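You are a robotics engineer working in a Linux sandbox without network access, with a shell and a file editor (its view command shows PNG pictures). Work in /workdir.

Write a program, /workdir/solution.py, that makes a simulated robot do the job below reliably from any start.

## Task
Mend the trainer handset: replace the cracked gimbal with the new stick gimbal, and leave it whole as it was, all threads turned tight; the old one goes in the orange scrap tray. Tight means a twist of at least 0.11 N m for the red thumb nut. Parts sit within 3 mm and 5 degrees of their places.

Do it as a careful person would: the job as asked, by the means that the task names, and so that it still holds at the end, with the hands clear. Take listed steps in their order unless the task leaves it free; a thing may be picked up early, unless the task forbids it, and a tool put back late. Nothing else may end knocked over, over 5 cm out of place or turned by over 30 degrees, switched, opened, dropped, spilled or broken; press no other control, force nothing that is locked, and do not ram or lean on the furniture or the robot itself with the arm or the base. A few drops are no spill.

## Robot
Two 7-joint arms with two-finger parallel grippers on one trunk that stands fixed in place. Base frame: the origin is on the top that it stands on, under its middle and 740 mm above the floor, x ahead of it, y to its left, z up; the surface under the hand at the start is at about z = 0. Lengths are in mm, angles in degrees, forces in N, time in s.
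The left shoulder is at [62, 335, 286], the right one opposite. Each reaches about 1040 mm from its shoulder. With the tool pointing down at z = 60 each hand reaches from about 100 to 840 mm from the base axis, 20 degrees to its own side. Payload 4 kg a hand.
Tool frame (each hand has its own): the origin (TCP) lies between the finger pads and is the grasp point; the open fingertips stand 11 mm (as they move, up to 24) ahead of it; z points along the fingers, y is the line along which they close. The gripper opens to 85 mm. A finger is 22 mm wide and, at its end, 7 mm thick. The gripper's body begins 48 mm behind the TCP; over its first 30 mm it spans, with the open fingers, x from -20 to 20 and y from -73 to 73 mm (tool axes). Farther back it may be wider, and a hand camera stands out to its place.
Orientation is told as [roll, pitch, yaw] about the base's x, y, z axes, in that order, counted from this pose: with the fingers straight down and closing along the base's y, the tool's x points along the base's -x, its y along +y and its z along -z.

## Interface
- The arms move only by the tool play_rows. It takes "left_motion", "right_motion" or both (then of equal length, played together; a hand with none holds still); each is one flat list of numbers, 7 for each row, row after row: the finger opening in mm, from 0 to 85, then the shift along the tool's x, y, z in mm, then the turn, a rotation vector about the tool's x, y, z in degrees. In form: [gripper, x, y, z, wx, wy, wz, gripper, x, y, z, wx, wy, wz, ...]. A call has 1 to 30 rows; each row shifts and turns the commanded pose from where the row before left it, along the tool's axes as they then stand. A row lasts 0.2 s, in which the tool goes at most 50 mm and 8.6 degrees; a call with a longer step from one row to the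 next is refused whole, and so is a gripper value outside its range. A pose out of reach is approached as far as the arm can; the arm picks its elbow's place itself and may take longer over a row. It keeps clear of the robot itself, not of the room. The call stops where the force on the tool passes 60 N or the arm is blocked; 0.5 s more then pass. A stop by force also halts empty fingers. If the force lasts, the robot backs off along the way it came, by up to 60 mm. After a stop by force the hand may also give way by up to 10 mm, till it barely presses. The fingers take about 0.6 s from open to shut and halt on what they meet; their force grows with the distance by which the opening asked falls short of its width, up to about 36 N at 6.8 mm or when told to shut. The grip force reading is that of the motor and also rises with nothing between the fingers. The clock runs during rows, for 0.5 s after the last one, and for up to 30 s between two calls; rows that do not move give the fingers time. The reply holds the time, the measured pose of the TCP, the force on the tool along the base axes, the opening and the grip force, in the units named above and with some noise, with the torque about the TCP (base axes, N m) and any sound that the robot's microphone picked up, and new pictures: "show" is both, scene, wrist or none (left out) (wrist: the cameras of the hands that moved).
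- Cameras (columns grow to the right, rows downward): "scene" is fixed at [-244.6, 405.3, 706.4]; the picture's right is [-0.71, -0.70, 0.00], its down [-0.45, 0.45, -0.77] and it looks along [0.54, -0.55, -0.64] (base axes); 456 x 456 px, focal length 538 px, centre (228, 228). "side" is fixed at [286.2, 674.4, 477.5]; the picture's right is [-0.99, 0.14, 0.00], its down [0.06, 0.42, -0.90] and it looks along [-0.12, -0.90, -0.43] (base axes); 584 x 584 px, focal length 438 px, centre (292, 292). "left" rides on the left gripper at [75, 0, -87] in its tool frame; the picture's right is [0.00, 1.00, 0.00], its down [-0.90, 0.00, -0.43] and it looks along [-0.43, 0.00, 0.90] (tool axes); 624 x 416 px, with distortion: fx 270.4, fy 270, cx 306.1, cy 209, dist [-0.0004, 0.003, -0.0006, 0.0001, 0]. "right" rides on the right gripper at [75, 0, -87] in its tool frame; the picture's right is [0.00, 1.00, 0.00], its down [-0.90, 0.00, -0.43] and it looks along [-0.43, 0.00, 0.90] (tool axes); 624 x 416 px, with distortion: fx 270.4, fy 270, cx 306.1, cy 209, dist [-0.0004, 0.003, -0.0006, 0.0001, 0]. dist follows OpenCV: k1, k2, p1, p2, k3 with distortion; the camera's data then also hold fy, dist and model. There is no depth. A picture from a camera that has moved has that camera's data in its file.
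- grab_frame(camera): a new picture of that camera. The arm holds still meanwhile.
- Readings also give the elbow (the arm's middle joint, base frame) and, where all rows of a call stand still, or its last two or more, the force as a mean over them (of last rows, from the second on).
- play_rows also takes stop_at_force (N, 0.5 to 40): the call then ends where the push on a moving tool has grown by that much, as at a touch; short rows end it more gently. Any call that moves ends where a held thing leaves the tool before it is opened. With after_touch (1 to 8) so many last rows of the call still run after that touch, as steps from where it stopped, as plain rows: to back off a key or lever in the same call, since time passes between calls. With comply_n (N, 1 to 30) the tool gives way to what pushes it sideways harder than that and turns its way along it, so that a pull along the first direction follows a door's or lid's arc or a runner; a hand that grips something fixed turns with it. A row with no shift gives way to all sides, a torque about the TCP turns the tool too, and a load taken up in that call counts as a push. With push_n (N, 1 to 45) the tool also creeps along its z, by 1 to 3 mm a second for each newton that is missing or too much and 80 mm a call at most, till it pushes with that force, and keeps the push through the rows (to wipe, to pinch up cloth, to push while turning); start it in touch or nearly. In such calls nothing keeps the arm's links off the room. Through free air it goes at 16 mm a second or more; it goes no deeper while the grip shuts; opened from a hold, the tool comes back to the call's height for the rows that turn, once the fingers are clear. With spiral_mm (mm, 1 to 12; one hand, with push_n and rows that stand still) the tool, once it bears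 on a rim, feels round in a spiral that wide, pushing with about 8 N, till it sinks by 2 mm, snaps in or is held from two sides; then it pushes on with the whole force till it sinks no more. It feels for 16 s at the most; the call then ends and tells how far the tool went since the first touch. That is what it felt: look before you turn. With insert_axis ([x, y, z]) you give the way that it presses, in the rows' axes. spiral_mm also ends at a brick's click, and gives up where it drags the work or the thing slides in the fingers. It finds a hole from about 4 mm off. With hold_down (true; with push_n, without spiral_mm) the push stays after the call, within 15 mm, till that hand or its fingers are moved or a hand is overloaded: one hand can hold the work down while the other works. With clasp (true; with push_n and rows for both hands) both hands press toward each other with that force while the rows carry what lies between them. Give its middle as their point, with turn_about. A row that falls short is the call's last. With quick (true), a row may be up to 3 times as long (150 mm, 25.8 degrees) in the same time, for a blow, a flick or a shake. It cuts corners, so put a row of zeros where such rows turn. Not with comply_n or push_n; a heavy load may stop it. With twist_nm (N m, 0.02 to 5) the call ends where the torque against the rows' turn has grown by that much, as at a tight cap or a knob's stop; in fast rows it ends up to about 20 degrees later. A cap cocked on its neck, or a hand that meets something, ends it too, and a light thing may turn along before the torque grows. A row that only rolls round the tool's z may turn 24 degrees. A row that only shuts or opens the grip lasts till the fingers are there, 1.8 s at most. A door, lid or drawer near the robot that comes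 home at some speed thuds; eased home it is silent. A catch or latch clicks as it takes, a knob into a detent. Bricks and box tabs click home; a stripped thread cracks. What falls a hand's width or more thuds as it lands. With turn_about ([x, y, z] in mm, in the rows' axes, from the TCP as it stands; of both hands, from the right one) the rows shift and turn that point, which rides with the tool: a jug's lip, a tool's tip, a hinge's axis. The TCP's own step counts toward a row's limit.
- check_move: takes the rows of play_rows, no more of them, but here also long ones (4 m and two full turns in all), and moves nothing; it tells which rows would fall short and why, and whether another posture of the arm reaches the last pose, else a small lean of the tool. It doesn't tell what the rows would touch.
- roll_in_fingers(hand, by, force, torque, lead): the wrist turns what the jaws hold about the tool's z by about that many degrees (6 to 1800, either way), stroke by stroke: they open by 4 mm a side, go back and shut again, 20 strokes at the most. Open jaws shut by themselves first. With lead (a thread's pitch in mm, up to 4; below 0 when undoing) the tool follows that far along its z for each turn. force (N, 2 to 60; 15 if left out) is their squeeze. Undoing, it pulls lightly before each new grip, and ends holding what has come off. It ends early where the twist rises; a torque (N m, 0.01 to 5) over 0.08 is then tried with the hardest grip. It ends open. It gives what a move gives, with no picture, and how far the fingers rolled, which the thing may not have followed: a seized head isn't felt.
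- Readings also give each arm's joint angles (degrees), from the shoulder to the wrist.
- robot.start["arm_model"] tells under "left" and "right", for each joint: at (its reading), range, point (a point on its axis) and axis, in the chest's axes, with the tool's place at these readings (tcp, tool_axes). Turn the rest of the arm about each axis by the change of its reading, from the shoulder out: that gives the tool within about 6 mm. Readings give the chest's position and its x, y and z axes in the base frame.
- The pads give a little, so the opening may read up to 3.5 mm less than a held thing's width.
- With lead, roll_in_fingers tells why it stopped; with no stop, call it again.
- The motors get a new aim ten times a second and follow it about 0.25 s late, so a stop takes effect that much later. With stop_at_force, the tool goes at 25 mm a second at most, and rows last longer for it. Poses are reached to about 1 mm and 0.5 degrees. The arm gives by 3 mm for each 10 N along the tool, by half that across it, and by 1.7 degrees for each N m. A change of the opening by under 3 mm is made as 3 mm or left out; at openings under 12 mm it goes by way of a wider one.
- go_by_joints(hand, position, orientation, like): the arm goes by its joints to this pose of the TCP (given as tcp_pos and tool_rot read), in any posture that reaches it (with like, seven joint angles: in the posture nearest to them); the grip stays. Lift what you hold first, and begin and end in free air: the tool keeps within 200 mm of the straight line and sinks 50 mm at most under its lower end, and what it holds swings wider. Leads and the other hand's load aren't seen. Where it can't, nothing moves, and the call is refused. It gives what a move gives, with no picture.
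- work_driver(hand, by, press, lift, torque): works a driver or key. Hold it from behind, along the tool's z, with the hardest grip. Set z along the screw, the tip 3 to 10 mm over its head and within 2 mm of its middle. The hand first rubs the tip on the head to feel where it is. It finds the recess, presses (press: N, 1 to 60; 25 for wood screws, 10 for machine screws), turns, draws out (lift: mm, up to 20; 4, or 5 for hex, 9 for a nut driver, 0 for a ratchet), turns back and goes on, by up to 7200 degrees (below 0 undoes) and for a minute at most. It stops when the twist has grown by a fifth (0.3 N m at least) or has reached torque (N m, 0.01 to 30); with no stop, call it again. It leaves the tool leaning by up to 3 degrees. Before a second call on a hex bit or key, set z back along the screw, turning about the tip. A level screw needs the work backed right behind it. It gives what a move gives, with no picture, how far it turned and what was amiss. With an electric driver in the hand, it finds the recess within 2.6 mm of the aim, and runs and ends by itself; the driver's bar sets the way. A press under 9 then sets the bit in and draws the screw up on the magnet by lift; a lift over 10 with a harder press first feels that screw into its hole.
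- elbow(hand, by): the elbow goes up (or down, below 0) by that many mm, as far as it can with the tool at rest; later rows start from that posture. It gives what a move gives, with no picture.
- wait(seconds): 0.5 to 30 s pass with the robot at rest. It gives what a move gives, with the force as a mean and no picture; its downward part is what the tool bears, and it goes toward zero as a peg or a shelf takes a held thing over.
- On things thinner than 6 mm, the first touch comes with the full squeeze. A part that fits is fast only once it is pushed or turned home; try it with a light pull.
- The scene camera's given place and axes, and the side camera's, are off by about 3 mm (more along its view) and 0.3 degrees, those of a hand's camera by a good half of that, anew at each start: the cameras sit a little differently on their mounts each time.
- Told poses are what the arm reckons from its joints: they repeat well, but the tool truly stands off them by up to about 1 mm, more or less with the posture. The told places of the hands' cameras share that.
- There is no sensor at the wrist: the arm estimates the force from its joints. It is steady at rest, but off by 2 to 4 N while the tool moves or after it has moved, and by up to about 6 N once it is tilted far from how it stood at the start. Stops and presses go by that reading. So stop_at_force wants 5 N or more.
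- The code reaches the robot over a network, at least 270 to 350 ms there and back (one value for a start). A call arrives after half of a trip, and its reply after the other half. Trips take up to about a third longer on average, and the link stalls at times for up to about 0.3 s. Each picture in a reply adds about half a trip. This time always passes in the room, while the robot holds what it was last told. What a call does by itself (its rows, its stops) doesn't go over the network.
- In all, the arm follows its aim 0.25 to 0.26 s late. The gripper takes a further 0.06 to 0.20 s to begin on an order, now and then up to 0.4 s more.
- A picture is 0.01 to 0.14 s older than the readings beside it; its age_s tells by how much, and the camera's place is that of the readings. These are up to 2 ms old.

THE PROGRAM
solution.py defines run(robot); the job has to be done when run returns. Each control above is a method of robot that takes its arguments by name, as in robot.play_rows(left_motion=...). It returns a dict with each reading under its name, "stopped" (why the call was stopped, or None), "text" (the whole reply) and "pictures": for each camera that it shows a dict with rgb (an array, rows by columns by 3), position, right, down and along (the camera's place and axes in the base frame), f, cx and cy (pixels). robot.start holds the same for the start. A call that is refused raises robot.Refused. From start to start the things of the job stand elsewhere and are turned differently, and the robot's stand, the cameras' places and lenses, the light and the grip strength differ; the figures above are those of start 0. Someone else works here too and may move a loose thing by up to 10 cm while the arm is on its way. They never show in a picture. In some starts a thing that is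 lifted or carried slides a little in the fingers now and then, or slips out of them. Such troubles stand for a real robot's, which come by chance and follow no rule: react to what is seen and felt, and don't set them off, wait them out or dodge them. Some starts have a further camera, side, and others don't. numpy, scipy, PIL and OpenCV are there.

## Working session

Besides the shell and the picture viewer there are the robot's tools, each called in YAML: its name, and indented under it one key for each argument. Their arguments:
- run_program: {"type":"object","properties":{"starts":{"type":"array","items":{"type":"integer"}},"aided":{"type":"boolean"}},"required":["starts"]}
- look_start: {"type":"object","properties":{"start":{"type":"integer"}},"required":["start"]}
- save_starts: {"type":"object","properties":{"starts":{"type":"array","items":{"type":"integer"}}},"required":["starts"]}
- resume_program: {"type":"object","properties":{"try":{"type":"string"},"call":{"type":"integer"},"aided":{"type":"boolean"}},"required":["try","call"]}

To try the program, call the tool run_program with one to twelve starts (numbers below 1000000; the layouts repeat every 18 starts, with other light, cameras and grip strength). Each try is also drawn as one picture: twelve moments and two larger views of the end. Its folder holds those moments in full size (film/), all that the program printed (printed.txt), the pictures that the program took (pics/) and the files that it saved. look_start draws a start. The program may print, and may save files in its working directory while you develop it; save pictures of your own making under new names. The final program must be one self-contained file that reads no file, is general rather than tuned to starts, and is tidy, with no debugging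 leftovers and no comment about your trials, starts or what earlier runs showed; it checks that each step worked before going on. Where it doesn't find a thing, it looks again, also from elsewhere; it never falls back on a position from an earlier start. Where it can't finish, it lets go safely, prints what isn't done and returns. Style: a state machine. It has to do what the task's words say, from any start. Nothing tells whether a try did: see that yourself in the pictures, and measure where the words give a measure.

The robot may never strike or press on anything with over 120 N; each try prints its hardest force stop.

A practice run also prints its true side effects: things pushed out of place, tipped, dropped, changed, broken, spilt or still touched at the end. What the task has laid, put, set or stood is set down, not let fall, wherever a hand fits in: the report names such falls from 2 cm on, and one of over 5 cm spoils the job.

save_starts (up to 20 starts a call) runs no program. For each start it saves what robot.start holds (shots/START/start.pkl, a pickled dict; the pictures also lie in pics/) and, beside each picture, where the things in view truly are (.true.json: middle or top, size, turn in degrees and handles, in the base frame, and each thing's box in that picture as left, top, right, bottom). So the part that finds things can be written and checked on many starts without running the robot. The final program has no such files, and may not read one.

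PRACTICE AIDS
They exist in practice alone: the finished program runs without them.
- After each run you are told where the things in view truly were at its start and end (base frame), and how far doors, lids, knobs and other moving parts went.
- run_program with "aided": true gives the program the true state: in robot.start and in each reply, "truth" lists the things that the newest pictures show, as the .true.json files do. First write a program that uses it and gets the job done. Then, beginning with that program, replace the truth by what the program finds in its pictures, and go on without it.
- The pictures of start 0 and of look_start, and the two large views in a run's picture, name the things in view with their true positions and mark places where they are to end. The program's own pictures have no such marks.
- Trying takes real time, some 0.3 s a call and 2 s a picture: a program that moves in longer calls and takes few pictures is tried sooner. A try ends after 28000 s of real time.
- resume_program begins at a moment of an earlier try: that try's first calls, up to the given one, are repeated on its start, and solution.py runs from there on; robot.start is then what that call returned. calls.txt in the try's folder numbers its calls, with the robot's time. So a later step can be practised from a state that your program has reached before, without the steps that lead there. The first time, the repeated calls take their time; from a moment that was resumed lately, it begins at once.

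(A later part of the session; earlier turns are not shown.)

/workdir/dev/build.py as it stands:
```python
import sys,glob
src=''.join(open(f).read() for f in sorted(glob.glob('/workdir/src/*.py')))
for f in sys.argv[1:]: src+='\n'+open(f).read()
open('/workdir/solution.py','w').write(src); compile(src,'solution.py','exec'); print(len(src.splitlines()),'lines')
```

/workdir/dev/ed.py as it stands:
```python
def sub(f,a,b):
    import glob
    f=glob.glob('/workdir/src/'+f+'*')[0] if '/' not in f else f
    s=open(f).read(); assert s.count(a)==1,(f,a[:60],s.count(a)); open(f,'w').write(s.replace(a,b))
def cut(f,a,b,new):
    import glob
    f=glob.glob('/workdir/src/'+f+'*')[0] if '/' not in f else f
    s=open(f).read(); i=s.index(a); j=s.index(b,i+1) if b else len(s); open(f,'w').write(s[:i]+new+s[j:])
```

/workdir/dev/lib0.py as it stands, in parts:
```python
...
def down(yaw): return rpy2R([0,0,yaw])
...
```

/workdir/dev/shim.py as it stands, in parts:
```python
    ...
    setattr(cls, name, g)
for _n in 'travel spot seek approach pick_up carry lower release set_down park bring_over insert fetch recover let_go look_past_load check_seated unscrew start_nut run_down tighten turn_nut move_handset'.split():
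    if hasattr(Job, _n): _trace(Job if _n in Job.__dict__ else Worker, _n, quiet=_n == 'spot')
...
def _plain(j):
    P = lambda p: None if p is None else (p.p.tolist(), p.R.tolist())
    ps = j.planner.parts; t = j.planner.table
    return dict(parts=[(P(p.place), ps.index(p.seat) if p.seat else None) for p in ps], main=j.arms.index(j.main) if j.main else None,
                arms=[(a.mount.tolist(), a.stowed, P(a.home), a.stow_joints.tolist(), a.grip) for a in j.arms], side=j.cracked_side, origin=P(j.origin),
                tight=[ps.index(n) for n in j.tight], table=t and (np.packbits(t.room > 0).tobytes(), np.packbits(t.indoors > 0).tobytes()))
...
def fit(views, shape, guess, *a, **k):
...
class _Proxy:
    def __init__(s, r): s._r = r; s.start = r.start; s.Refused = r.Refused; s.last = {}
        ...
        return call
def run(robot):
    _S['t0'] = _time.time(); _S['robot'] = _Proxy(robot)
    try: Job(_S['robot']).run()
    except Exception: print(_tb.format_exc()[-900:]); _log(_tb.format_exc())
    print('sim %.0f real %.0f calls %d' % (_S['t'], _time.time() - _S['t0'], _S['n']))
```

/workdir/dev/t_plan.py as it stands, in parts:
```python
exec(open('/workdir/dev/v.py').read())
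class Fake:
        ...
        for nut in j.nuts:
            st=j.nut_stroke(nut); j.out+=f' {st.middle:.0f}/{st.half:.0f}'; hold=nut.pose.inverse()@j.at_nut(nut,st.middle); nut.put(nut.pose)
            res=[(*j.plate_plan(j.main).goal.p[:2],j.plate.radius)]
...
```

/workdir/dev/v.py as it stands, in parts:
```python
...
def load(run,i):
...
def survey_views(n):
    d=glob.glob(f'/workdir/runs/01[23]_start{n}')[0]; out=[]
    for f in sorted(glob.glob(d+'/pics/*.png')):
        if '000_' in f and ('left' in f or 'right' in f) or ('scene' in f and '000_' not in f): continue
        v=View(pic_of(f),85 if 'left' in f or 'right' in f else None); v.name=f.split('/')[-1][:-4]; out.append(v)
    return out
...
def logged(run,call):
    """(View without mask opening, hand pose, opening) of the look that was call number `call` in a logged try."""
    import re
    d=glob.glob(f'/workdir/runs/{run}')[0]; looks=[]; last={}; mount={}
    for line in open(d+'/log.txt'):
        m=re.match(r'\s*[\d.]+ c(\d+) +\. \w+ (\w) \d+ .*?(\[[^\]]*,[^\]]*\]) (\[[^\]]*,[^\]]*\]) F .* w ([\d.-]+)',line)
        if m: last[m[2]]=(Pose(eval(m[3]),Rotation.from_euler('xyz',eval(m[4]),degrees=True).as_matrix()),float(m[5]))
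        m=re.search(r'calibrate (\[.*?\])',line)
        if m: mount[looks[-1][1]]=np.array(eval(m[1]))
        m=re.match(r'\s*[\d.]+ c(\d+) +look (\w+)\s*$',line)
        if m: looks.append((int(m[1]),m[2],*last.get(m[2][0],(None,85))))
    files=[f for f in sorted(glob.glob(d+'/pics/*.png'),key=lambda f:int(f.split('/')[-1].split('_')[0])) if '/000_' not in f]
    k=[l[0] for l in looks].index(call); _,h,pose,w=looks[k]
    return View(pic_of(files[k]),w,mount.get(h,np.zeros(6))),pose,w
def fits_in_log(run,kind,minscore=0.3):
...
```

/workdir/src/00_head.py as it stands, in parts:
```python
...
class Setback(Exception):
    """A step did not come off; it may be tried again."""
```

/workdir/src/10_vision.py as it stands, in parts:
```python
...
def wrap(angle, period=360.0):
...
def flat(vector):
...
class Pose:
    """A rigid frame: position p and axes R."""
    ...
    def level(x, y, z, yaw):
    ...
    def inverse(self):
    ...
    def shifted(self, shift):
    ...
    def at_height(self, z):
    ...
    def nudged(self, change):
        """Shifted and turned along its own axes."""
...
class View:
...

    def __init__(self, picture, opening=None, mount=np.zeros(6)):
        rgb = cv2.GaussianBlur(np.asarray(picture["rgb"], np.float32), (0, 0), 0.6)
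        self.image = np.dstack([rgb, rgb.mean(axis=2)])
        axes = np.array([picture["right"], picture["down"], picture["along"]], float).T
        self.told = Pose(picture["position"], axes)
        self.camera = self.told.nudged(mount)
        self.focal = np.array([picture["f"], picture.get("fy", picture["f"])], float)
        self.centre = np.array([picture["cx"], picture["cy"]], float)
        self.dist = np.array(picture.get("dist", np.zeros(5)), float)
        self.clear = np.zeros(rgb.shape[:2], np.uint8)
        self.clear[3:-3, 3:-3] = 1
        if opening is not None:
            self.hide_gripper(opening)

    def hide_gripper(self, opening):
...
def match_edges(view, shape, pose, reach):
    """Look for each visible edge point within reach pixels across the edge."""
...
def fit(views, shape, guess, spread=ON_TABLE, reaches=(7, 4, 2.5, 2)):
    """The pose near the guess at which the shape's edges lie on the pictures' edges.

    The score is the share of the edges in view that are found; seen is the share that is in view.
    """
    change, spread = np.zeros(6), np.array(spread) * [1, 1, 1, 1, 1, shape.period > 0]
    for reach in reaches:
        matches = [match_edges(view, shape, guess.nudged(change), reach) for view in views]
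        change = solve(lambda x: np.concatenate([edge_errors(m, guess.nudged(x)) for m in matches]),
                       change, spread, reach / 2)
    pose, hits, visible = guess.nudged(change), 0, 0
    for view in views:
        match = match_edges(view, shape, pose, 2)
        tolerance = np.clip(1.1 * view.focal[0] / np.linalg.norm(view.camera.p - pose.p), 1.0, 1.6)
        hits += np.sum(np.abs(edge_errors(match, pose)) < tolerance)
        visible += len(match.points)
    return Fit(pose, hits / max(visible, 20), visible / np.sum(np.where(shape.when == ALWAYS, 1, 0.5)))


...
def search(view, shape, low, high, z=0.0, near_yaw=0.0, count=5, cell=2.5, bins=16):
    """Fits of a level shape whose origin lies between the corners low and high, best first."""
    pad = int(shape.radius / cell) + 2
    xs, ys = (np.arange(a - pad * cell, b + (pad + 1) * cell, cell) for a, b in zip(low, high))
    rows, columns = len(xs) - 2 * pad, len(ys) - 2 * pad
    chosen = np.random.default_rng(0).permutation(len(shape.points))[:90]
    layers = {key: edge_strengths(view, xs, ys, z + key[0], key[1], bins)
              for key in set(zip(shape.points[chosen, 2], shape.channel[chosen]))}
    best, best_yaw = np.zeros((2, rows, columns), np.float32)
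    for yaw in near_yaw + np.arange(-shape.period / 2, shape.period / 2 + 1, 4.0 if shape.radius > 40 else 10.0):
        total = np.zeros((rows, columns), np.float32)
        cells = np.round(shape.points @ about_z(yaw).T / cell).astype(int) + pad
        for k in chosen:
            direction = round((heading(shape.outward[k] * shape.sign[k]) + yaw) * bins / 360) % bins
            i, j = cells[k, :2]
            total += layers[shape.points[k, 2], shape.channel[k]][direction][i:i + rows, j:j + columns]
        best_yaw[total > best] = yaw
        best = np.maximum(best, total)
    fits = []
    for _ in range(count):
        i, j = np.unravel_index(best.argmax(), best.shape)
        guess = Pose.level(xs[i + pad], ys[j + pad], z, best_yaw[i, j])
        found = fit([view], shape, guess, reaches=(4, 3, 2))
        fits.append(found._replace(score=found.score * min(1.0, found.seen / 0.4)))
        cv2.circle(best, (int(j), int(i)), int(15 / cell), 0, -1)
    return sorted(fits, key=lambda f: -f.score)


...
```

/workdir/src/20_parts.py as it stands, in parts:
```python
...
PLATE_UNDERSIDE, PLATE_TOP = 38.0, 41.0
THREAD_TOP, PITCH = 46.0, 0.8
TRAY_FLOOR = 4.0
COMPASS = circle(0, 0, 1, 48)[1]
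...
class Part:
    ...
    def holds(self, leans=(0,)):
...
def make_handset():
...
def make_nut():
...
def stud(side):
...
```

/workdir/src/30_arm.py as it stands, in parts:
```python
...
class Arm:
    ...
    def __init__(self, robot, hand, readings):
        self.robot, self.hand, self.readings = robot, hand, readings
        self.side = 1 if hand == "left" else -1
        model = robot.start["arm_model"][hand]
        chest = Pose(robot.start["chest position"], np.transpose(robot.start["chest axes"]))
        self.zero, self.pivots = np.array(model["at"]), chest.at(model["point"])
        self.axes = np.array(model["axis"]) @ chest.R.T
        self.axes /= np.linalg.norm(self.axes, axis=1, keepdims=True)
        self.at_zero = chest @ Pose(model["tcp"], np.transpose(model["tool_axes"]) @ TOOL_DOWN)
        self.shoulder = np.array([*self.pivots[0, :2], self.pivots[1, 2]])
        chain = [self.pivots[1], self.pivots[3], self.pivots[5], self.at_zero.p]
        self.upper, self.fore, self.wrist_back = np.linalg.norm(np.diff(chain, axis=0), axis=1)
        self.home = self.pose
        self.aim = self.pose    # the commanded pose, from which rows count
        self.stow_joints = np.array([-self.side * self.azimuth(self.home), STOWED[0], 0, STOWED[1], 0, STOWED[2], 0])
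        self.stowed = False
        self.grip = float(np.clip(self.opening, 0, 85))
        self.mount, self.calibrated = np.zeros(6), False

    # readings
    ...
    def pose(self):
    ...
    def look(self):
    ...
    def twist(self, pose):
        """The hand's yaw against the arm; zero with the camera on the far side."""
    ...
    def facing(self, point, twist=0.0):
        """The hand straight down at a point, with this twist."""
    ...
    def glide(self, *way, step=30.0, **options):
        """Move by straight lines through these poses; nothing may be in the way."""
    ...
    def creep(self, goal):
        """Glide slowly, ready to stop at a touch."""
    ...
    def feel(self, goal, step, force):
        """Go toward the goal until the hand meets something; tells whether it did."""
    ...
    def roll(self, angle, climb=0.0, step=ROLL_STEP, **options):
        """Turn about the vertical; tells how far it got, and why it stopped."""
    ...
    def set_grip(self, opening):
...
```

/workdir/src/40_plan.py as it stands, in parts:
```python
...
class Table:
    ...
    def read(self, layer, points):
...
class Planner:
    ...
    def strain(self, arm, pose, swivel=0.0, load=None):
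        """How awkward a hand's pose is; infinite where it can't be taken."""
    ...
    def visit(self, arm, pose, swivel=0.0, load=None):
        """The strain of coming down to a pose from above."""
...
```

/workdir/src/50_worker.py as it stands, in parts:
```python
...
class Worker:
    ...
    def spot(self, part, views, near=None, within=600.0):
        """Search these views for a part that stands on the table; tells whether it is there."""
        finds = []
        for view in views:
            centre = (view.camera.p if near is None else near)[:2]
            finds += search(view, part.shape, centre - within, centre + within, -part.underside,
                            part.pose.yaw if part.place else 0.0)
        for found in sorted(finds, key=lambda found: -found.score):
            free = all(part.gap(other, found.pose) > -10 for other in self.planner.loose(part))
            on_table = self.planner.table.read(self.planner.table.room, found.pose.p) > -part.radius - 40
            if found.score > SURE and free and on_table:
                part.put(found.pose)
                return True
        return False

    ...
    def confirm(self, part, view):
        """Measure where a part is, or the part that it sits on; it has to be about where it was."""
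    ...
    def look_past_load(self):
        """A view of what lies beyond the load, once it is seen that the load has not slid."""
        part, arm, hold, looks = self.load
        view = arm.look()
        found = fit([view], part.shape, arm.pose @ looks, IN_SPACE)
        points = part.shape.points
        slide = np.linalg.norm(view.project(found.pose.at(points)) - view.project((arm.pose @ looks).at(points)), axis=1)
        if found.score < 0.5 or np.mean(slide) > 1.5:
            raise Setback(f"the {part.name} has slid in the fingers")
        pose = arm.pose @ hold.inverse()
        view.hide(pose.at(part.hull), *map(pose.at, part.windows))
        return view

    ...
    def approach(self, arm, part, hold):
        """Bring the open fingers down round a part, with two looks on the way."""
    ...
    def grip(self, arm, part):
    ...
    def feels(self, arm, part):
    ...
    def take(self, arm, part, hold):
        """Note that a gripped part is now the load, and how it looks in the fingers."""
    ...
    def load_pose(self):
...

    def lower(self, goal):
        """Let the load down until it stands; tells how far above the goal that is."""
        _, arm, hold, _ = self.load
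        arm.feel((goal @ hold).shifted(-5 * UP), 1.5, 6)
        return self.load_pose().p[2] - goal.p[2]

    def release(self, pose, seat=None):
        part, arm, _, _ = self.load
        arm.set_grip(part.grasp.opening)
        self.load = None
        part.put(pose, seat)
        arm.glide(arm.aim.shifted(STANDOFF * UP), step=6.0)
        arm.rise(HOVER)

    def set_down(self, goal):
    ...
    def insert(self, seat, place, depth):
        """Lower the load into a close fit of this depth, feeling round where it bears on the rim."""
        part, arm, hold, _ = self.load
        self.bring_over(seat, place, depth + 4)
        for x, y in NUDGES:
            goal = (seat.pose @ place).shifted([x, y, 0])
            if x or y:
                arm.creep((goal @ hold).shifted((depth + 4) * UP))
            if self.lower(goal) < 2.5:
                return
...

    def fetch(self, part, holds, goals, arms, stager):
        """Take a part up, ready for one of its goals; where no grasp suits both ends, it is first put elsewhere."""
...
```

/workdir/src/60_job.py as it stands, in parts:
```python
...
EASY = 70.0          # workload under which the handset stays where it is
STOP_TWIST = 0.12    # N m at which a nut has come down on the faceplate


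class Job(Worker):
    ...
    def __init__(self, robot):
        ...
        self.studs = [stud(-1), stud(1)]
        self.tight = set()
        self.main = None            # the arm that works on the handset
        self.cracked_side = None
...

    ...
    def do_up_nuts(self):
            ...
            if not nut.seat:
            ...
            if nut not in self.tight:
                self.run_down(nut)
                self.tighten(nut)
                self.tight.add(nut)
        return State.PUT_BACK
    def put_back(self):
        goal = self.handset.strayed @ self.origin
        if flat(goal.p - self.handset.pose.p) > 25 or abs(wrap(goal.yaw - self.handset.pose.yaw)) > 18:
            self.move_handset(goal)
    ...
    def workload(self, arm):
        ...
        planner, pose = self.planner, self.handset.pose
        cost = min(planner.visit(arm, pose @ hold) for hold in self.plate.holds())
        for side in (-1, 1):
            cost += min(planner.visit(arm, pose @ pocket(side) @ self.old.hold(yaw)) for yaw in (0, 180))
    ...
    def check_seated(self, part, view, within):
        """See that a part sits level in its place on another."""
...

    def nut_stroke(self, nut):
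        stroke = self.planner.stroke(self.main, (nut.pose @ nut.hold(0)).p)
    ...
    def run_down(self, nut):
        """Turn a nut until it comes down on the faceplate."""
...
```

```bash
cd /workdir && cat > /tmp/p.py <<'E'
exec(open('/workdir/dev/ed.py').read())
sub('10','''    def __init__(self, picture, opening=None, mount=np.zeros(6)):
''','''    def __init__(self, picture, opening, mount=None):
        """The mount is how the camera truly sits, once that is known."""
''')
sub('10','''        self.camera = self.told.nudged(mount)
''','''        self.camera = self.told if mount is None else self.told.nudged(mount)
        self.slack = 1.7 if mount is None else 1.1    # mm by which an edge may seem out of place
''')
sub('10','''        if opening is not None:
            self.hide_gripper(opening)
''','''        self.hide_gripper(opening)
''')
sub('10','''        match = match_edges(view, shape, pose, 2)
        tolerance = np.clip(1.1 * view.focal[0] / np.linalg.norm(view.camera.p - pose.p), 1.0, 1.6)
''','''        scale = view.focal[0] / np.linalg.norm(view.camera.p - pose.p)
        tolerance = np.clip(view.slack * scale, 1.0, 1.45 * view.slack)
        match = match_edges(view, shape, pose, 2 if tolerance < 1.7 else 3)
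''')
sub('10','''        found = fit([view], shape, guess, reaches=(4, 3, 2))
        fits.append(found._replace(score=found.score * min(1.0, found.seen / 0.4)))
''','''        for turn in (0, 180) if shape.period == 360 else (0,):
            found = fit([view], shape, guess.turned(turn), reaches=(4, 3, 2))
            fits.append(found._replace(score=found.score * min(1.0, found.seen / 0.4)))
''')
sub('30','''        self.mount, self.calibrated = np.zeros(6), False
''','''        self.mount = None
''')
sub('50','''        for found in sorted(finds, key=lambda found: -found.score):
            free''','''        known = part.place is not None and part.shape.period == 360
        for found in sorted(finds, key=lambda f: 0.05 * (known and abs(wrap(f.pose.yaw - part.pose.yaw)) > 90) - f.score):
            free''')
sub('50','np.mean(slide) > 1.5','np.mean(slide) > 4')
cut('50','    def lower(','    def release(','''    def lower(self, goal):
        """Let the load down until it stands; tells how far above the goal that is."""
        _, arm, hold, _ = self.load
        height = np.inf
        for _ in range(4):
            arm.feel((goal @ hold).shifted(-5 * UP), 1.5, 6)
            height, before = self.load_pose().p[2] - goal.p[2], height
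            if not self.feels(arm, self.load.part):
                raise Setback(f"the {self.load.part.name} is no longer in the fingers")
            if height < 1.2 or height > before - 0.8:
                break
        return height

''')
sub('50','self.lower(goal) < 2.5','self.lower(goal) < 3.5')
sub('20','THREAD_TOP, PITCH = 46.0, 0.8\n','THREAD_TOP, PITCH = 45.8, 0.8\nTHREAD = (THREAD_TOP - PLATE_TOP) / PITCH * 360    # degrees from a nut\'s seat to the end of its thread\n')
sub('60','''STOP_TWIST = 0.12    # N m at which a nut has come down on the faceplate
''','''STOP_TWIST = 0.14    # N m at which a stroke is broken off for a look
THREAD_ENDS = 150.0  # degrees at either end of a thread, where a nut is turned by small steps
SMALL_STEP = 11.0
''')
sub('60','''        self.tight = set()
''','''        self.turns = dict.fromkeys(self.nuts, 0.0)    # degrees by which each is undone
        self.tight = set()
''')
sub('60','''                self.run_down(nut)
                self.tighten(nut)
''','''                self.tighten(nut)
''')
sub('60','''> 25 or abs(wrap(goal.yaw - self.handset.pose.yaw)) > 18''','''> 30 or abs(wrap(goal.yaw - self.handset.pose.yaw)) > 20''')
sub('60','''        cost = min(planner.visit(arm, pose @ hold) for hold in self.plate.holds())
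''','''        lifted = pose.shifted((self.good.pose.p[2] + self.good.top + HEADROOM - PLATE_UNDERSIDE) * UP)
        cost = min(max(planner.visit(arm, pose @ hold), planner.strain(arm, lifted @ hold, load=(self.plate, hold)))
                   for hold in self.plate.holds())
''')
cut('60','    def nut_stroke(','def run(robot)','''    def nut_stroke(self, nut, pose):
        stroke = self.planner.stroke(self.main, (pose @ nut.hold(0)).p)
        if not stroke:
            raise Setback("there is no room to turn a thumb nut")
        return stroke

    def at_nut(self, nut, twist):
        return self.main.facing((nut.pose @ nut.hold(0)).p, twist)

    def regrip(self, nut, twist):
        """Take a new grip, at this twist, on a nut that is on its stud."""
        arm = self.main
        if np.linalg.norm(self.at_nut(nut, 0).p - arm.pose.p) > 8:
            self.approach(arm, nut, nut.pose.inverse() @ self.at_nut(nut, self.nut_stroke(nut, nut.pose).middle))
        else:
            arm.set_grip(nut.grasp.opening)
            self.confirm(nut, arm.look())
        there = self.at_nut(nut, arm.twist(arm.aim))
        if flat(there.p - arm.aim.p) > 2.5 or abs(there.p[2] - arm.aim.p[2]) > 1 or arm.aim.tilt > 0.5:
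            arm.creep(there)
        if abs(twist - arm.twist(arm.aim)) > 1:
            arm.roll(twist - arm.twist(arm.aim))
        self.grip(arm, nut)

    def count_turn(self, nut, angle):
        self.turns[nut] += angle
        nut.place = nut.place.at_height(PLATE_TOP + np.clip(self.turns[nut], 0, THREAD) * PITCH / 360)

    def turned_along(self, nut, angle):
        """Look how far the handset went along as a nut was turned by this angle."""
        view, before = self.main.look(), self.handset.pose
        for turn in np.arange(0, min(abs(angle), 40) + 12, 4) * np.sign(angle):
            found = fit([view], CLOSED_BODY, nut.pose.turned(turn) @ nut.place.inverse().at_height(-nut.place.p[2]))
            if found.score > SURE:
                self.handset.put(found.pose)
                return wrap(found.pose.yaw - before.yaw) * np.sign(angle)
        raise Setback("the handset is not where it was")

    def drive(self, nut, until):
        """Turn a nut, stroke by stroke, until it is undone by so many degrees.

        Ends early, and tells so, where the nut binds: then the whole handset turns along.
        """
        arm, way = self.main, np.sign(until - self.turns[nut])
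        middle, half = self.nut_stroke(nut, nut.pose)
        room = 0
        while way * (until - self.turns[nut]) > 1:
            if room < SMALL_STEP / 2:
                self.regrip(nut, middle - way * half)
                room = 2 * half
            to_end = THREAD - self.turns[nut] if way > 0 else self.turns[nut]
            angle = way * min(room, max(to_end - THREAD_ENDS, SMALL_STEP))
            climb = way * np.clip(to_end, 0, abs(angle)) * PITCH / 360
            turned, stopped = arm.roll(angle, climb, **({"twist_nm": STOP_TWIST} if abs(angle) > 20 else {}))
            self.count_turn(nut, turned)
            room -= max(abs(turned), 3)
            if not self.feels(arm, nut):
                room = 0
            elif (stopped or to_end < THREAD_ENDS + SMALL_STEP) and self.turned_along(nut, angle) > 3:
                return True
        return False

    def unscrew(self, nut):
        """Turn a nut off its thread, and end with it in the fingers."""
        arm = self.main
        for _ in range(6):
            bound = self.drive(nut, max(THREAD + THREAD_ENDS, self.turns[nut]) + 90)
            if bound and self.turns[nut] < THREAD / 2:
                self.count_turn(nut, arm.roll(25, push_n=20)[0])
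                continue
            gripped, hold = arm.aim, nut.hold(arm.aim.yaw - nut.pose.yaw)
            arm.glide(gripped.shifted(7 * UP), step=2.0)
            plate = fit([arm.look()], CLOSED_BODY, self.handset.pose, IN_SPACE)
            if self.feels(arm, nut) and plate.score > SURE and plate.pose.at(nut.place.p * [1, 1, 0])[2] < 2.5:
                self.take(arm, nut, hold)
                return
            arm.set_grip(0 if self.feels(arm, nut) else nut.grasp.opening)
            arm.glide(gripped, step=2.0)
        raise Setback("a thumb nut does not come off")

    def start_nut(self, nut, place):
        """Set a nut on its stud and catch the thread."""
        arm, handset = self.main, self.handset
        place = place.at_height(THREAD_TOP)
        stroke = self.nut_stroke(nut, handset.pose @ place)
        hand = arm.facing((handset.pose @ place @ nut.hold(0)).p, stroke.middle)
        plan = self.fetch(nut, lambda *_: nut.holds(), lambda _, hold: [(0, hand @ hold.inverse())], [arm], arm)
        place = handset.pose.inverse() @ plan.goal
        self.insert(handset, place, STUD_TOP - THREAD_TOP)
        self.load, self.turns[nut] = None, THREAD
        nut.put(handset.pose @ place, handset)
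        self.count_turn(nut, arm.roll(-min(stroke.half, 40), push_n=4)[0])

    def tighten(self, nut):
        """Run a nut down until the handset turns along on the table, which takes about twice the twist asked."""
        arm = self.main
        if not self.drive(nut, min(self.turns[nut], 0) - THREAD / 2) or self.turns[nut] > THREAD / 3:
            raise Setback("a thumb nut does not come down")
        if self.turned_along(nut, arm.roll(-5, step=2.5)[0]) < 2:
            raise Setback("a thumb nut is not tight yet")
        arm.set_grip(nut.grasp.opening)
        nut.place = nut.place.at_height(PLATE_TOP)
        arm.creep(arm.aim.shifted(STANDOFF * UP))
        self.check_seated(nut, arm.look(), 2)


''')
sub('/workdir/dev/shim.py','run_down tighten turn_nut move_handset','drive regrip tighten turned_along move_handset')
sub('/workdir/dev/shim.py','a.mount.tolist()','a.mount if a.mount is None else a.mount.tolist()')
sub('/workdir/dev/v.py',"mount.get(h,np.zeros(6))","mount.get(h)")
sub('/workdir/dev/t_plan.py',"j.nut_stroke(nut)","j.nut_stroke(nut,nut.pose)")
E
python /tmp/p.py && python - <<'E'
exec(open('/workdir/dev/v.py').read())
H=make_handset(); H.put(Pose.level(200,30,0,-70)); n=make_nut(); n.put(H.pose@stud(1).turned(33).at_height(43),H)
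p=n.pose.turned(10)@n.place.inverse(); print(p.p,p.yaw,(p@stud(1)).p,n.pose.p)
E
```

```text
[203.76  21.94   0.  ] -59.99999999999999 [247.92  47.44  41.  ] [247.92  47.44  43.  ]
```

```bash
cd /workdir && python - <<'E'
exec(open('/workdir/dev/ed.py').read())
sub('60','nut.place.inverse().at_height(-nut.place.p[2]))','nut.place.inverse())')
sub('/workdir/dev/v.py',"85 if 'left' in f or 'right' in f else None","85")
E
timeout 570 python dev/t_plan.py 2>&1 | cut -c1-330
```

```text
0 w[6. 9.] MORE6 main right w9 y0 0/140 r c45 lean0 [ 490. -305.] 0/140 r c54 lean0 [385.  25.] | face r c31 lean0 [295. 175.] | crac r c20 lean0 [ 335. -306.] | new  r c70 lean10 [145.  70.] | new  r c34 lean0 [ 292. -109.] 11s
1 w[96. 98.] | hand r c35 lean0 [212. -29.] MORE8 main left w27 y0 0/110 l c39 lean0 [ 355. -170.] 0/140 l c40 lean0 [400. -65.] | face l c54 lean0 [370. 280.] | crac l c11 lean0 [ 221. -293.] | new  l c17 lean0 [212. -76.] 10s
2 w[inf inf] | hand r c48 lean0 [257. 285.] MORE5 main right w15 y0 0/140 r c46 lean0 [100. 130.] 0/140 r c54 lean0 [ 340. -140.] | face r c35 lean0 [250.  25.] | crac r c136 lean0 [355. 145.] | crac l c87 lean10 [ 45. 527.] | new  r c210 lean20 [355. 145.] | new  r c22 lean0 [223. 318.] 13s
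3 w[inf 14.] MORE8 main right w14 y0 0/110 r c27 lean0 [190. -20.] 0/140 r c40 lean0 [325.  25.] | face r c60 lean0 [ 400. -155.] | crac r c84 lean0 [280. -50.] | crac l c34 lean0 [ 186. -192.] | new  l c218 lean30 [220. 340.] | new  r c42 lean0 [175. 123.] 14s
22 w[116. 103.] | hand l c45 lean0 [206.  42.] MORE8 main left w23 y0 0/140 l c58 lean0 [325. -95.] 0/140 l c47 lean0 [ -20. -170.] | face l c53 lean0 [370. 385.] | crac l c13 lean0 [ 190. -168.] | new  r c50 lean0 [325. 190.] | new  l c41 lean0 [192.  -3.] 14s
5 w[5. 7.] MORE8 main right w7 y0 0/140 r c45 lean0 [ 475. -230.] 0/140 r c50 lean0 [385. 145.] | face r c39 lean0 [250. 250.] | crac r c16 lean0 [ 321. -225.] | new  r c46 lean0 [295. -34.] 9s
6 w[inf inf] | hand r c63 lean10 [ 313. -485.] MORE5 main right w29 y0 0/100 r c32 lean0 [ 505. -530.] 0/130 r c43 lean0 [ 580. -605.] | face r c35 lean0 [ 415. -695.] | crac r c14 lean0 [ 482. -369.] | new  r c17 lean0 [ 358. -473.] 8s
7 w[inf inf] | hand r c56 lean0 [224. -10.] MORE8 main right w19 y0 0/130 r c26 lean0 [310. 160.] 0/140 r c32 lean0 [190. 190.] | face r c58 lean0 [ 490. -365.] | crac r c30 lean0 [ 297. -249.] | new  r c19 lean0 [261. -40.] 10s
8 w[8. 5.] MORE7 main right w5 y0 0/140 r c36 lean0 [130. 160.] 0/140 r c37 lean0 [400. 220.] | face r c66 lean0 [ 400. -335.] | crac r c18 lean0 [ 251. -174.] | new  r c14 lean0 [255.  45.] 8s
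9 w[8. 6.] MORE8 main left w8 y0 0/140 l c33 lean0 [370. -65.] 0/140 l c42 lean0 [ 370. -170.] | face l c45 lean0 [325. 475.] | crac l c16 lean0 [ 222. -147.] | new  l c109 lean10 [  70. -155.] | new  l c15 lean0 [309.  83.] 11s
10 w[8. 5.] MORE7 main left w8 y0 0/140 l c33 lean0 [ 385. -200.] 0/140 l c39 lean0 [ 100. -155.] | face l c35 lean0 [340. 205.] | crac l c22 lean0 [ 252. -330.] | new  l c36 lean0 [243. -90.] 9s
11 w[15. inf] MORE6 main left w15 y0 0/110 l c40 lean0 [ 400. -200.] 0/140 l c46 lean0 [  10. -170.] | face l c59 lean0 [340. 220.] | crac l c85 lean0 [340.  -5.] | crac r c43 lean0 [ 342. -345.] | new  l c38 lean0 [ 222. -197.] 13s
12 w[20.  5.] MORE5 main left w20 y0 0/140 l c41 lean0 [295. -35.] 0/140 l c46 lean0 [385.  -5.] | face l c34 lean0 [385. 370.] | crac l c14 lean0 [ 152. -130.] | new  l c130 lean30 [235. 580.] | new  l c20 lean0 [266. 102.] 14s
13 w[6. 7.] MORE9 main left w6 y0 0/140 l c25 lean0 [ 370. -110.] 0/140 l c39 lean0 [ 355. -215.] | face l c61 lean0 [445. 460.] | crac l c12 lean0 [ 187. -175.] | new  l c19 lean0 [316.  10.] 11s
14 w[97. 96.] | hand l c32 lean0 [212. -36.] MORE8 main right w27 y0 0/130 r c42 lean0 [280. 130.] 0/140 r c40 lean0 [295. 235.] | face r c80 lean0 [ 295. -515.] | crac r c11 lean0 [ 372. -314.] | new  r c23 lean0 [194. -79.] 12s
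15 w[62. 73.] MORE8 main left w62 y0 50/70 l c46 lean0 [  70. -155.] 0/140 l c22 lean0 [ 265. -200.] | face l c56 lean0 [340. 190.] | crac l c12 lean0 [ 412. -116.] | new  l c53 lean0 [216. -72.] 8s
16 w[ 9. 83.] MORE6 main left w9 y0 0/140 l c30 lean0 [ 250. -170.] 0/140 l c34 lean0 [ 145. -185.] | face l c31 lean0 [445. 130.] | crac r c49 lean0 [256. 339.] | new  r c99 lean0 [295. 190.] | new  l c47 lean0 [282.  22.] 10s
17 w[16. 24.] MORE6 main right w24 y0 0/120 r c35 lean0 [325.  70.] 0/140 r c32 lean0 [145. 130.] | face r c46 lean0 [ 535. -245.] | crac r c34 lean0 [ 299. -270.] | new  r c24 lean0 [233. -96.] 10s
```

```bash
cd /workdir && python dev/build.py dev/shim.py
```

```text
1689 lines
```

run_program:
  starts: [0,3,6,7,9,11,12,14,15,16,22]
  aided: true

```text
start 0: the program ran to its end; ended at 1101 s after 625 calls; force stops 0; side effects: none; picture: runs/020_start0/film.png
truly, at the start (base frame, mm): blue handset body middle [265.0, -69.0, 27.0], turned -40.0 degrees; stick gimbal middle [221.0, -49.0, 40.0], turned -40.0 degrees; stick gimbal middle [85.0, 73.0, 26.0], turned 155.0 degrees; handset faceplate middle [257.0, -80.0, 48.0], turned -40.0 degrees; red thumb nut middle [224.0, -118.0, 48.0], turned -40.0 degrees; red thumb nut middle [290.0, -41.0, 48.0], turned -40.0 degrees; cracked gimbal middle [292.0, -110.0, 40.0], turned -40.0 degrees; orange scrap tray top [335.0, -306.0, 4.0], turned 101.0 degrees; leaflet middle [543.0, 10.0, 133.0], turned -91.0 degrees; orange scrap tray middle [335.0, -306.0, 15.0], turned -79.0 degrees
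truly, at the end (base frame, mm): blue handset body middle [265.0, -68.0, 27.0], turned -40.0 degrees; stick gimbal middle [221.0, -48.0, 40.0], turned -40.0 degrees; stick gimbal middle [292.0, -109.0, 40.0], turned 50.0 degrees; handset faceplate middle [257.0, -78.0, 48.0], turned -40.0 degrees; red thumb nut middle [223.0, -117.0, 48.0], turned 121.0 degrees; red thumb nut middle [289.0, -39.0, 48.0], turned 130.0 degrees; cracked gimbal middle [335.0, -306.0, 30.0], turned -79.0 degrees; orange scrap tray top [335.0, -306.0, 4.0], turned 101.0 degrees
The handset is mended.
sim 1101 real 2258 calls 625

start 3: the program ran to its end; ended at 762 s after 442 calls; force stops 0; side effects: none; picture: runs/020_start3/film.png
truly, at the start (base frame, mm): blue handset body middle [204.0, 162.0, 27.0], turned -110.0 degrees; stick gimbal middle [207.0, 211.0, 40.0], turned -110.0 degrees; stick gimbal middle [148.0, 345.0, 26.0], turned 12.0 degrees; handset faceplate middle [191.0, 167.0, 48.0], turned -110.0 degrees; red thumb nut middle [143.0, 184.0, 48.0], turned -110.0 degrees; red thumb nut middle [239.0, 149.0, 48.0], turned -110.0 degrees; cracked gimbal middle [175.0, 122.0, 40.0], turned -110.0 degrees; orange scrap tray top [187.0, -194.0, 4.0], turned 111.0 degrees; leaflet middle [531.0, 208.0, 133.0], turned -97.0 degrees; orange scrap tray middle [187.0, -194.0, 15.0], turned -69.0 degrees
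truly, at the end (base frame, mm): blue handset body middle [202.0, 164.0, 27.0], turned -110.0 degrees; stick gimbal middle [204.0, 213.0, 40.0], turned -110.0 degrees; stick gimbal middle [148.0, 345.0, 26.0], turned 12.0 degrees; handset faceplate middle [385.0, -140.0, 10.0], turned -155.0 degrees; red thumb nut middle [23.0, 191.0, 7.0], turned 170.0 degrees; red thumb nut middle [235.0, -20.0, 7.0], turned 62.0 degrees; cracked gimbal middle [325.0, 25.0, 26.0], turned -133.0 degrees; orange scrap tray top [187.0, -194.0, 4.0], turned 111.0 degrees; leaflet middle [531.0, 208.0, 133.0], turned -97.0 degrees; orange scrap tray middle [187.0, -194.0, 15.0], turned -69.0 degrees
UNDO_NUTS: the thumb nut is no longer in the fingers
SCRAP_OLD: the cracked gimbal is not where it was
SCRAP_OLD: the cracked gimbal is not where it was
SCRAP_OLD: the cracked gimbal is not where it was
SCRAP_OLD: the cracked gimbal is not where it was
SCRAP_OLD: the cracked gimbal is not where it was
SCRAP_OLD: the cracked gimbal is not where it was
SCRAP_OLD: the cracked gimbal is not where it was
Not done: put the cracked gimbal in the scrap tray; fit the new gimbal; put the faceplate back; put the thumb nuts back and tighten them; leave the handset where it was; check the work
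sim 762 real 1195 calls 442

start 6: the program ran to its end; ended at 1182 s after 748 calls; force stops 0; side effects: none; picture: runs/020_start6/film.png
truly, at the start (base frame, mm): blue handset body middle [225.0, -450.0, 27.0], turned 14.0 degrees; stick gimbal middle [183.0, -474.0, 40.0], turned 14.0 degrees; stick gimbal middle [235.0, -71.0, 26.0], turned -62.0 degrees; handset faceplate middle [228.0, -463.0, 48.0], turned 14.0 degrees; red thumb nut middle [241.0, -512.0, 48.0], turned 14.0 degrees; red thumb nut middle [216.0, -413.0, 48.0], turned 14.0 degrees; cracked gimbal middle [274.0, -451.0, 40.0], turned 14.0 degrees; orange scrap tray top [481.0, -368.0, 4.0], turned 107.0 degrees; leaflet middle [479.0, -73.0, 133.0], turned -50.0 degrees; orange scrap tray middle [481.0, -368.0, 15.0], turned -73.0 degrees
truly, at the end (base frame, mm): blue handset body middle [228.0, -449.0, 27.0], turned 14.0 degrees; stick gimbal middle [185.0, -474.0, 40.0], turned 14.0 degrees; stick gimbal middle [276.0, -451.0, 40.0], turned 104.0 degrees; handset faceplate middle [230.0, -462.0, 48.0], turned 14.0 degrees; red thumb nut middle [244.0, -512.0, 48.0], turned -105.0 degrees; red thumb nut middle [219.0, -413.0, 48.0], turned -79.0 degrees; cracked gimbal middle [482.0, -368.0, 30.0], turned 17.0 degrees; orange scrap tray top [481.0, -368.0, 4.0], turned 107.0 degrees; orange scrap tray middle [481.0, -368.0, 15.0], turned -73.0 degrees
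CHECK: the thumb nut does not sit in its place
CHECK: the thumb nut does not sit in its place
CHECK: the thumb nut does not sit in its place
CHECK: the thumb nut does not sit in its place
CHECK: the thumb nut does not sit in its place
CHECK: the thumb nut does not sit in its place
CHECK: the thumb nut does not sit in its place
Not done: check the work
sim 1181 real 2252 calls 748

start 7: the program ran to its end; ended at 1199 s after 718 calls; force stops 0; side effects: none; picture: runs/020_start7/film.png
truly, at the start (base frame, mm): blue handset body middle [209.0, 5.0, 27.0], turned -38.0 degrees; stick gimbal middle [163.0, 24.0, 40.0], turned -38.0 degrees; stick gimbal middle [258.0, 288.0, 26.0], turned 158.0 degrees; handset faceplate middle [200.0, -5.0, 48.0], turned -38.0 degrees; red thumb nut middle [169.0, -45.0, 48.0], turned -38.0 degrees; red thumb nut middle [232.0, 35.0, 48.0], turned -38.0 degrees; cracked gimbal middle [237.0, -34.0, 40.0], turned -38.0 degrees; orange scrap tray top [295.0, -251.0, 4.0], turned 128.0 degrees; leaflet middle [553.0, 75.0, 133.0], turned -96.0 degrees; orange scrap tray middle [295.0, -251.0, 15.0], turned -52.0 degrees
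truly, at the end (base frame, mm): blue handset body middle [213.0, 7.0, 27.0], turned -39.0 degrees; stick gimbal middle [167.0, 26.0, 40.0], turned -39.0 degrees; stick gimbal middle [240.0, -33.0, 40.0], turned 141.0 degrees; handset faceplate middle [204.0, -3.0, 48.0], turned -39.0 degrees; red thumb nut middle [172.0, -43.0, 48.0], turned 164.0 degrees; red thumb nut middle [236.0, 36.0, 48.0], turned 150.0 degrees; cracked gimbal middle [294.0, -251.0, 30.0], turned -97.0 degrees; orange scrap tray top [295.0, -251.0, 4.0], turned 128.0 degrees
SCRAP_OLD: the cracked gimbal has slid in the fingers
DO_UP_NUTS: a thumb nut is not tight yet
DO_UP_NUTS: a thumb nut is not tight yet
DO_UP_NUTS: a thumb nut is not tight yet
The handset is mended.
sim 1198 real 2252 calls 718

start 9: the program ran to its end; ended at 883 s after 422 calls; force stops 0; side effects: none; picture: runs/020_start9/film.png
truly, at the start (base frame, mm): blue handset body middle [328.0, 126.0, 27.0], turned -97.0 degrees; stick gimbal middle [320.0, 174.0, 40.0], turned -97.0 degrees; stick gimbal middle [135.0, -22.0, 26.0], turned -58.0 degrees; handset faceplate middle [315.0, 127.0, 48.0], turned -97.0 degrees; red thumb nut middle [264.0, 134.0, 48.0], turned -97.0 degrees; red thumb nut middle [365.0, 121.0, 48.0], turned -97.0 degrees; cracked gimbal middle [309.0, 81.0, 40.0], turned -97.0 degrees; orange scrap tray top [220.0, -147.0, 4.0], turned 86.0 degrees; leaflet middle [543.0, 191.0, 133.0], turned -91.0 degrees; orange scrap tray middle [220.0, -147.0, 15.0], turned -94.0 degrees
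truly, at the end (base frame, mm): blue handset body middle [327.0, 125.0, 27.0], turned -97.0 degrees; stick gimbal middle [319.0, 173.0, 40.0], turned -97.0 degrees; stick gimbal middle [135.0, -22.0, 26.0], turned -58.0 degrees; handset faceplate middle [317.0, 293.0, 32.0], turned -64.0 degrees; red thumb nut middle [369.0, -65.0, 7.0], turned 52.0 degrees; red thumb nut middle [414.0, -155.0, 7.0], turned 55.0 degrees; cracked gimbal middle [308.0, 81.0, 40.0], turned -97.0 degrees; orange scrap tray top [220.0, -147.0, 4.0], turned 86.0 degrees; orange scrap tray middle [220.0, -147.0, 15.0], turned -94.0 degrees
LIFT_PLATE: the left hand was stopped: stopped in row 11 (left hand): the held thing left the tool; the commanded pose is now the measured one
LIFT_PLATE: the faceplate is nowhere to be seen
LIFT_PLATE: the faceplate is nowhere to be seen
LIFT_PLATE: the faceplate is nowhere to be seen
LIFT_PLATE: the faceplate is nowhere to be seen
LIFT_PLATE: the faceplate is nowhere to be seen
LIFT_PLATE: the faceplate is nowhere to be seen
Not done: take the faceplate off; put the cracked gimbal in the scrap tray; fit the new gimbal; put the faceplate back; put the thumb nuts back and tighten them; leave the handset where it was; check the work
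sim 882 real 1296 calls 422

start 11: the program ran to its end; ended at 1250 s after 695 calls; force stops 0; side effects: none; picture: runs/020_start11/film.png
truly, at the start (base frame, mm): blue handset body middle [226.0, -146.0, 27.0], turned -82.0 degrees; stick gimbal middle [206.0, -102.0, 40.0], turned -82.0 degrees; stick gimbal middle [236.0, 53.0, 26.0], turned 85.0 degrees; handset faceplate middle [213.0, -148.0, 48.0], turned -82.0 degrees; red thumb nut middle [162.0, -156.0, 48.0], turned -82.0 degrees; red thumb nut middle [263.0, -141.0, 48.0], turned -82.0 degrees; cracked gimbal middle [219.0, -195.0, 40.0], turned -82.0 degrees; orange scrap tray top [342.0, -347.0, 4.0], turned 67.0 degrees; leaflet middle [549.0, 60.0, 133.0], turned -107.0 degrees; orange scrap tray middle [342.0, -347.0, 15.0], turned -113.0 degrees
truly, at the end (base frame, mm): blue handset body middle [229.0, -148.0, 27.0], turned -82.0 degrees; stick gimbal middle [209.0, -104.0, 40.0], turned -82.0 degrees; stick gimbal middle [221.0, -197.0, 40.0], turned 98.0 degrees; handset faceplate middle [215.0, -150.0, 48.0], turned -82.0 degrees; red thumb nut middle [165.0, -157.0, 48.0], turned -84.0 degrees; red thumb nut middle [266.0, -143.0, 48.0], turned 21.0 degrees; cracked gimbal middle [342.0, -347.0, 30.0], turned -68.0 degrees; orange scrap tray top [342.0, -347.0, 4.0], turned 67.0 degrees
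SCRAP_OLD: the scrap tray is not where it was
DO_UP_NUTS: the left hand was stopped: stopped in row 6 (left hand): the held thing left the tool; the commanded pose is now the measured one
The handset is mended.
sim 1250 real 2184 calls 695

start 12: the program ran to its end; ended at 824 s after 470 calls; force stops 0; side effects: none; picture: runs/020_start12/film.png
truly, at the start (base frame, mm): blue handset body middle [289.0, 145.0, 27.0], turned -102.0 degrees; stick gimbal middle [286.0, 194.0, 40.0], turned -102.0 degrees; stick gimbal middle [166.0, 389.0, 26.0], turned 142.0 degrees; handset faceplate middle [276.0, 148.0, 48.0], turned -102.0 degrees; red thumb nut middle [226.0, 159.0, 48.0], turned -102.0 degrees; red thumb nut middle [326.0, 137.0, 48.0], turned -102.0 degrees; cracked gimbal middle [266.0, 102.0, 40.0], turned -102.0 degrees; orange scrap tray top [151.0, -130.0, 4.0], turned 97.0 degrees; leaflet middle [549.0, -20.0, 133.0], turned -103.0 degrees; orange scrap tray middle [151.0, -130.0, 15.0], turned -83.0 degrees
truly, at the end (base frame, mm): blue handset body middle [290.0, 146.0, 27.0], turned -102.0 degrees; stick gimbal middle [287.0, 194.0, 40.0], turned -102.0 degrees; stick gimbal middle [268.0, 102.0, 40.0], turned 78.0 degrees; handset faceplate middle [277.0, 148.0, 48.0], turned -102.0 degrees; red thumb nut middle [295.0, -35.0, 7.0], turned 57.0 degrees; red thumb nut middle [550.0, 280.0, 7.0], turned 98.0 degrees; cracked gimbal middle [152.0, -129.0, 30.0], turned -128.0 degrees; orange scrap tray top [151.0, -130.0, 4.0], turned 97.0 degrees; leaflet middle [549.0, -20.0, 133.0], turned -103.0 degrees; orange scrap tray middle [151.0, -130.0, 15.0], turned -83.0 degrees
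UNDO_NUTS: the thumb nut is not where it was
FIT_PLATE: the faceplate has moved
FIT_PLATE: the handset is not where it was
FIT_PLATE: the handset is not where it was
FIT_PLATE: the left hand was stopped: stopped in row 4 (left hand): the held thing left the tool; the commanded pose is now the measured one
FIT_PLATE: the handset is not where it was
FIT_PLATE: the left hand was stopped: stopped in row 15 (left hand): the held thing left the tool; the commanded pose is now the measured one
FIT_PLATE: the handset is not where it was
Not done: put the faceplate back; put the thumb nuts back and tighten them; leave the handset where it was; check the work
sim 824 real 1253 calls 470

start 14: the program ran to its end; ended at 1275 s after 800 calls; force stops 0; side effects: none; picture: runs/020_start14/film.png
truly, at the start (base frame, mm): blue handset body middle [203.0, -40.0, 27.0], turned -112.0 degrees; stick gimbal middle [209.0, 9.0, 40.0], turned -112.0 degrees; stick gimbal middle [129.0, 195.0, 26.0], turned -117.0 degrees; handset faceplate middle [191.0, -34.0, 48.0], turned -112.0 degrees; red thumb nut middle [144.0, -15.0, 48.0], turned -112.0 degrees; red thumb nut middle [238.0, -54.0, 48.0], turned -112.0 degrees; cracked gimbal middle [173.0, -78.0, 40.0], turned -112.0 degrees; orange scrap tray top [374.0, -312.0, 4.0], turned 84.0 degrees; leaflet middle [480.0, 11.0, 133.0], turned -86.0 degrees; orange scrap tray middle [374.0, -312.0, 15.0], turned -96.0 degrees
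truly, at the end (base frame, mm): blue handset body middle [201.0, -41.0, 27.0], turned -113.0 degrees; stick gimbal middle [207.0, 7.0, 40.0], turned -113.0 degrees; stick gimbal middle [171.0, -79.0, 40.0], turned -113.0 degrees; handset faceplate middle [189.0, -36.0, 48.0], turned -112.0 degrees; red thumb nut middle [141.0, -16.0, 48.0], turned 125.0 degrees; red thumb nut middle [236.0, -56.0, 48.0], turned 90.0 degrees; cracked gimbal middle [374.0, -312.0, 30.0], turned -141.0 degrees; orange scrap tray top [374.0, -312.0, 4.0], turned 84.0 degrees
FIT_NEW: the new gimbal has moved
DO_UP_NUTS: a thumb nut is not tight yet
DO_UP_NUTS: a thumb nut is not tight yet
DO_UP_NUTS: a thumb nut is not tight yet
DO_UP_NUTS: a thumb nut is not tight yet
DO_UP_NUTS: a thumb nut is not tight yet
The handset is mended.
sim 1275 real 2365 calls 800

start 15: the program ran to its end; ended at 1296 s after 797 calls; force stops 0; side effects: none; picture: runs/020_start15/film.png
truly, at the start (base frame, mm): blue handset body middle [211.0, -28.0, 27.0], turned -68.0 degrees; stick gimbal middle [180.0, 11.0, 40.0], turned -68.0 degrees; stick gimbal middle [439.0, 9.0, 26.0], turned -71.0 degrees; handset faceplate middle [198.0, -33.0, 48.0], turned -68.0 degrees; red thumb nut middle [151.0, -52.0, 48.0], turned -68.0 degrees; red thumb nut middle [245.0, -14.0, 48.0], turned -68.0 degrees; cracked gimbal middle [216.0, -76.0, 40.0], turned -68.0 degrees; orange scrap tray top [409.0, -120.0, 4.0], turned 106.0 degrees; leaflet middle [594.0, 58.0, 133.0], turned -90.0 degrees; orange scrap tray middle [409.0, -120.0, 15.0], turned -74.0 degrees
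truly, at the end (base frame, mm): blue handset body middle [210.0, -24.0, 27.0], turned -68.0 degrees; stick gimbal middle [180.0, 14.0, 40.0], turned -68.0 degrees; stick gimbal middle [216.0, -72.0, 40.0], turned -68.0 degrees; handset faceplate middle [198.0, -29.0, 48.0], turned -68.0 degrees; red thumb nut middle [151.0, -48.0, 48.0], turned 174.0 degrees; red thumb nut middle [245.0, -9.0, 48.0], turned 124.0 degrees; cracked gimbal middle [409.0, -120.0, 30.0], turned -29.0 degrees; orange scrap tray top [409.0, -120.0, 4.0], turned 106.0 degrees
DO_UP_NUTS: a thumb nut is not tight yet
DO_UP_NUTS: a thumb nut is not tight yet
DO_UP_NUTS: a thumb nut is not tight yet
DO_UP_NUTS: a thumb nut is not tight yet
DO_UP_NUTS: a thumb nut is not tight yet
The handset is mended.
sim 1296 real 2394 calls 797

start 16: the program ran to its end; ended at 1182 s after 693 calls; force stops 0; side effects: none; picture: runs/020_start16/film.png
truly, at the start (base frame, mm): blue handset body middle [232.0, 16.0, 27.0], turned 23.0 degrees; stick gimbal middle [194.0, -15.0, 40.0], turned 23.0 degrees; stick gimbal middle [85.0, 154.0, 26.0], turned 54.0 degrees; handset faceplate middle [237.0, 4.0, 48.0], turned 23.0 degrees; red thumb nut middle [257.0, -43.0, 48.0], turned 23.0 degrees; red thumb nut middle [217.0, 51.0, 48.0], turned 23.0 degrees; cracked gimbal middle [280.0, 23.0, 40.0], turned 23.0 degrees; orange scrap tray top [255.0, 336.0, 4.0], turned -141.0 degrees; orange scrap tray middle [255.0, 336.0, 15.0], turned 39.0 degrees
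truly, at the end (base frame, mm): blue handset body middle [233.0, 15.0, 27.0], turned 7.0 degrees; stick gimbal middle [188.0, -4.0, 40.0], turned 7.0 degrees; stick gimbal middle [282.0, 8.0, 40.0], turned 8.0 degrees; handset faceplate middle [235.0, 1.0, 48.0], turned 8.0 degrees; red thumb nut middle [242.0, -49.0, 48.0], turned -176.0 degrees; red thumb nut middle [228.0, 52.0, 48.0], turned -165.0 degrees; cracked gimbal middle [257.0, 337.0, 30.0], turned 41.0 degrees; orange scrap tray top [255.0, 336.0, 4.0], turned -141.0 degrees
SCRAP_OLD: the scrap tray is not where it was
SCRAP_OLD: the scrap tray is not where it was
SCRAP_OLD: the scrap tray is not where it was
The handset is mended.
sim 1182 real 2067 calls 693

start 22: the program ran to its end; ended at 1269 s after 745 calls; force stops 0; side effects: none; picture: runs/020_start22/film.png
truly, at the start (base frame, mm): blue handset body middle [199.0, 32.0, 27.0], turned -106.0 degrees; stick gimbal middle [199.0, 81.0, 40.0], turned -106.0 degrees; stick gimbal middle [262.0, 230.0, 26.0], turned -16.0 degrees; handset faceplate middle [186.0, 36.0, 48.0], turned -106.0 degrees; red thumb nut middle [137.0, 50.0, 48.0], turned -106.0 degrees; red thumb nut middle [235.0, 21.0, 48.0], turned -106.0 degrees; cracked gimbal middle [173.0, -10.0, 40.0], turned -106.0 degrees; orange scrap tray top [190.0, -170.0, 4.0], turned 120.0 degrees; leaflet middle [497.0, -7.0, 133.0], turned -94.0 degrees; orange scrap tray middle [190.0, -170.0, 15.0], turned -60.0 degrees
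truly, at the end (base frame, mm): blue handset body middle [201.0, 35.0, 27.0], turned -106.0 degrees; stick gimbal middle [201.0, 84.0, 40.0], turned -106.0 degrees; stick gimbal middle [175.0, -6.0, 40.0], turned -106.0 degrees; handset faceplate middle [188.0, 38.0, 48.0], turned -107.0 degrees; red thumb nut middle [139.0, 53.0, 48.0], turned 85.0 degrees; red thumb nut middle [237.0, 24.0, 48.0], turned 56.0 degrees; cracked gimbal middle [191.0, -171.0, 30.0], turned -105.0 degrees; orange scrap tray top [190.0, -170.0, 4.0], turned 120.0 degrees
FIT_PLATE: the handset is not where it was
DO_UP_NUTS: the left hand was stopped: stopped in row 7 (left hand): the held thing left the tool; the commanded pose is now the measured one
DO_UP_NUTS: the handset is not where it was
DO_UP_NUTS: a thumb nut is not tight yet
The handset is mended.
sim 1269 real 2192 calls 745
```

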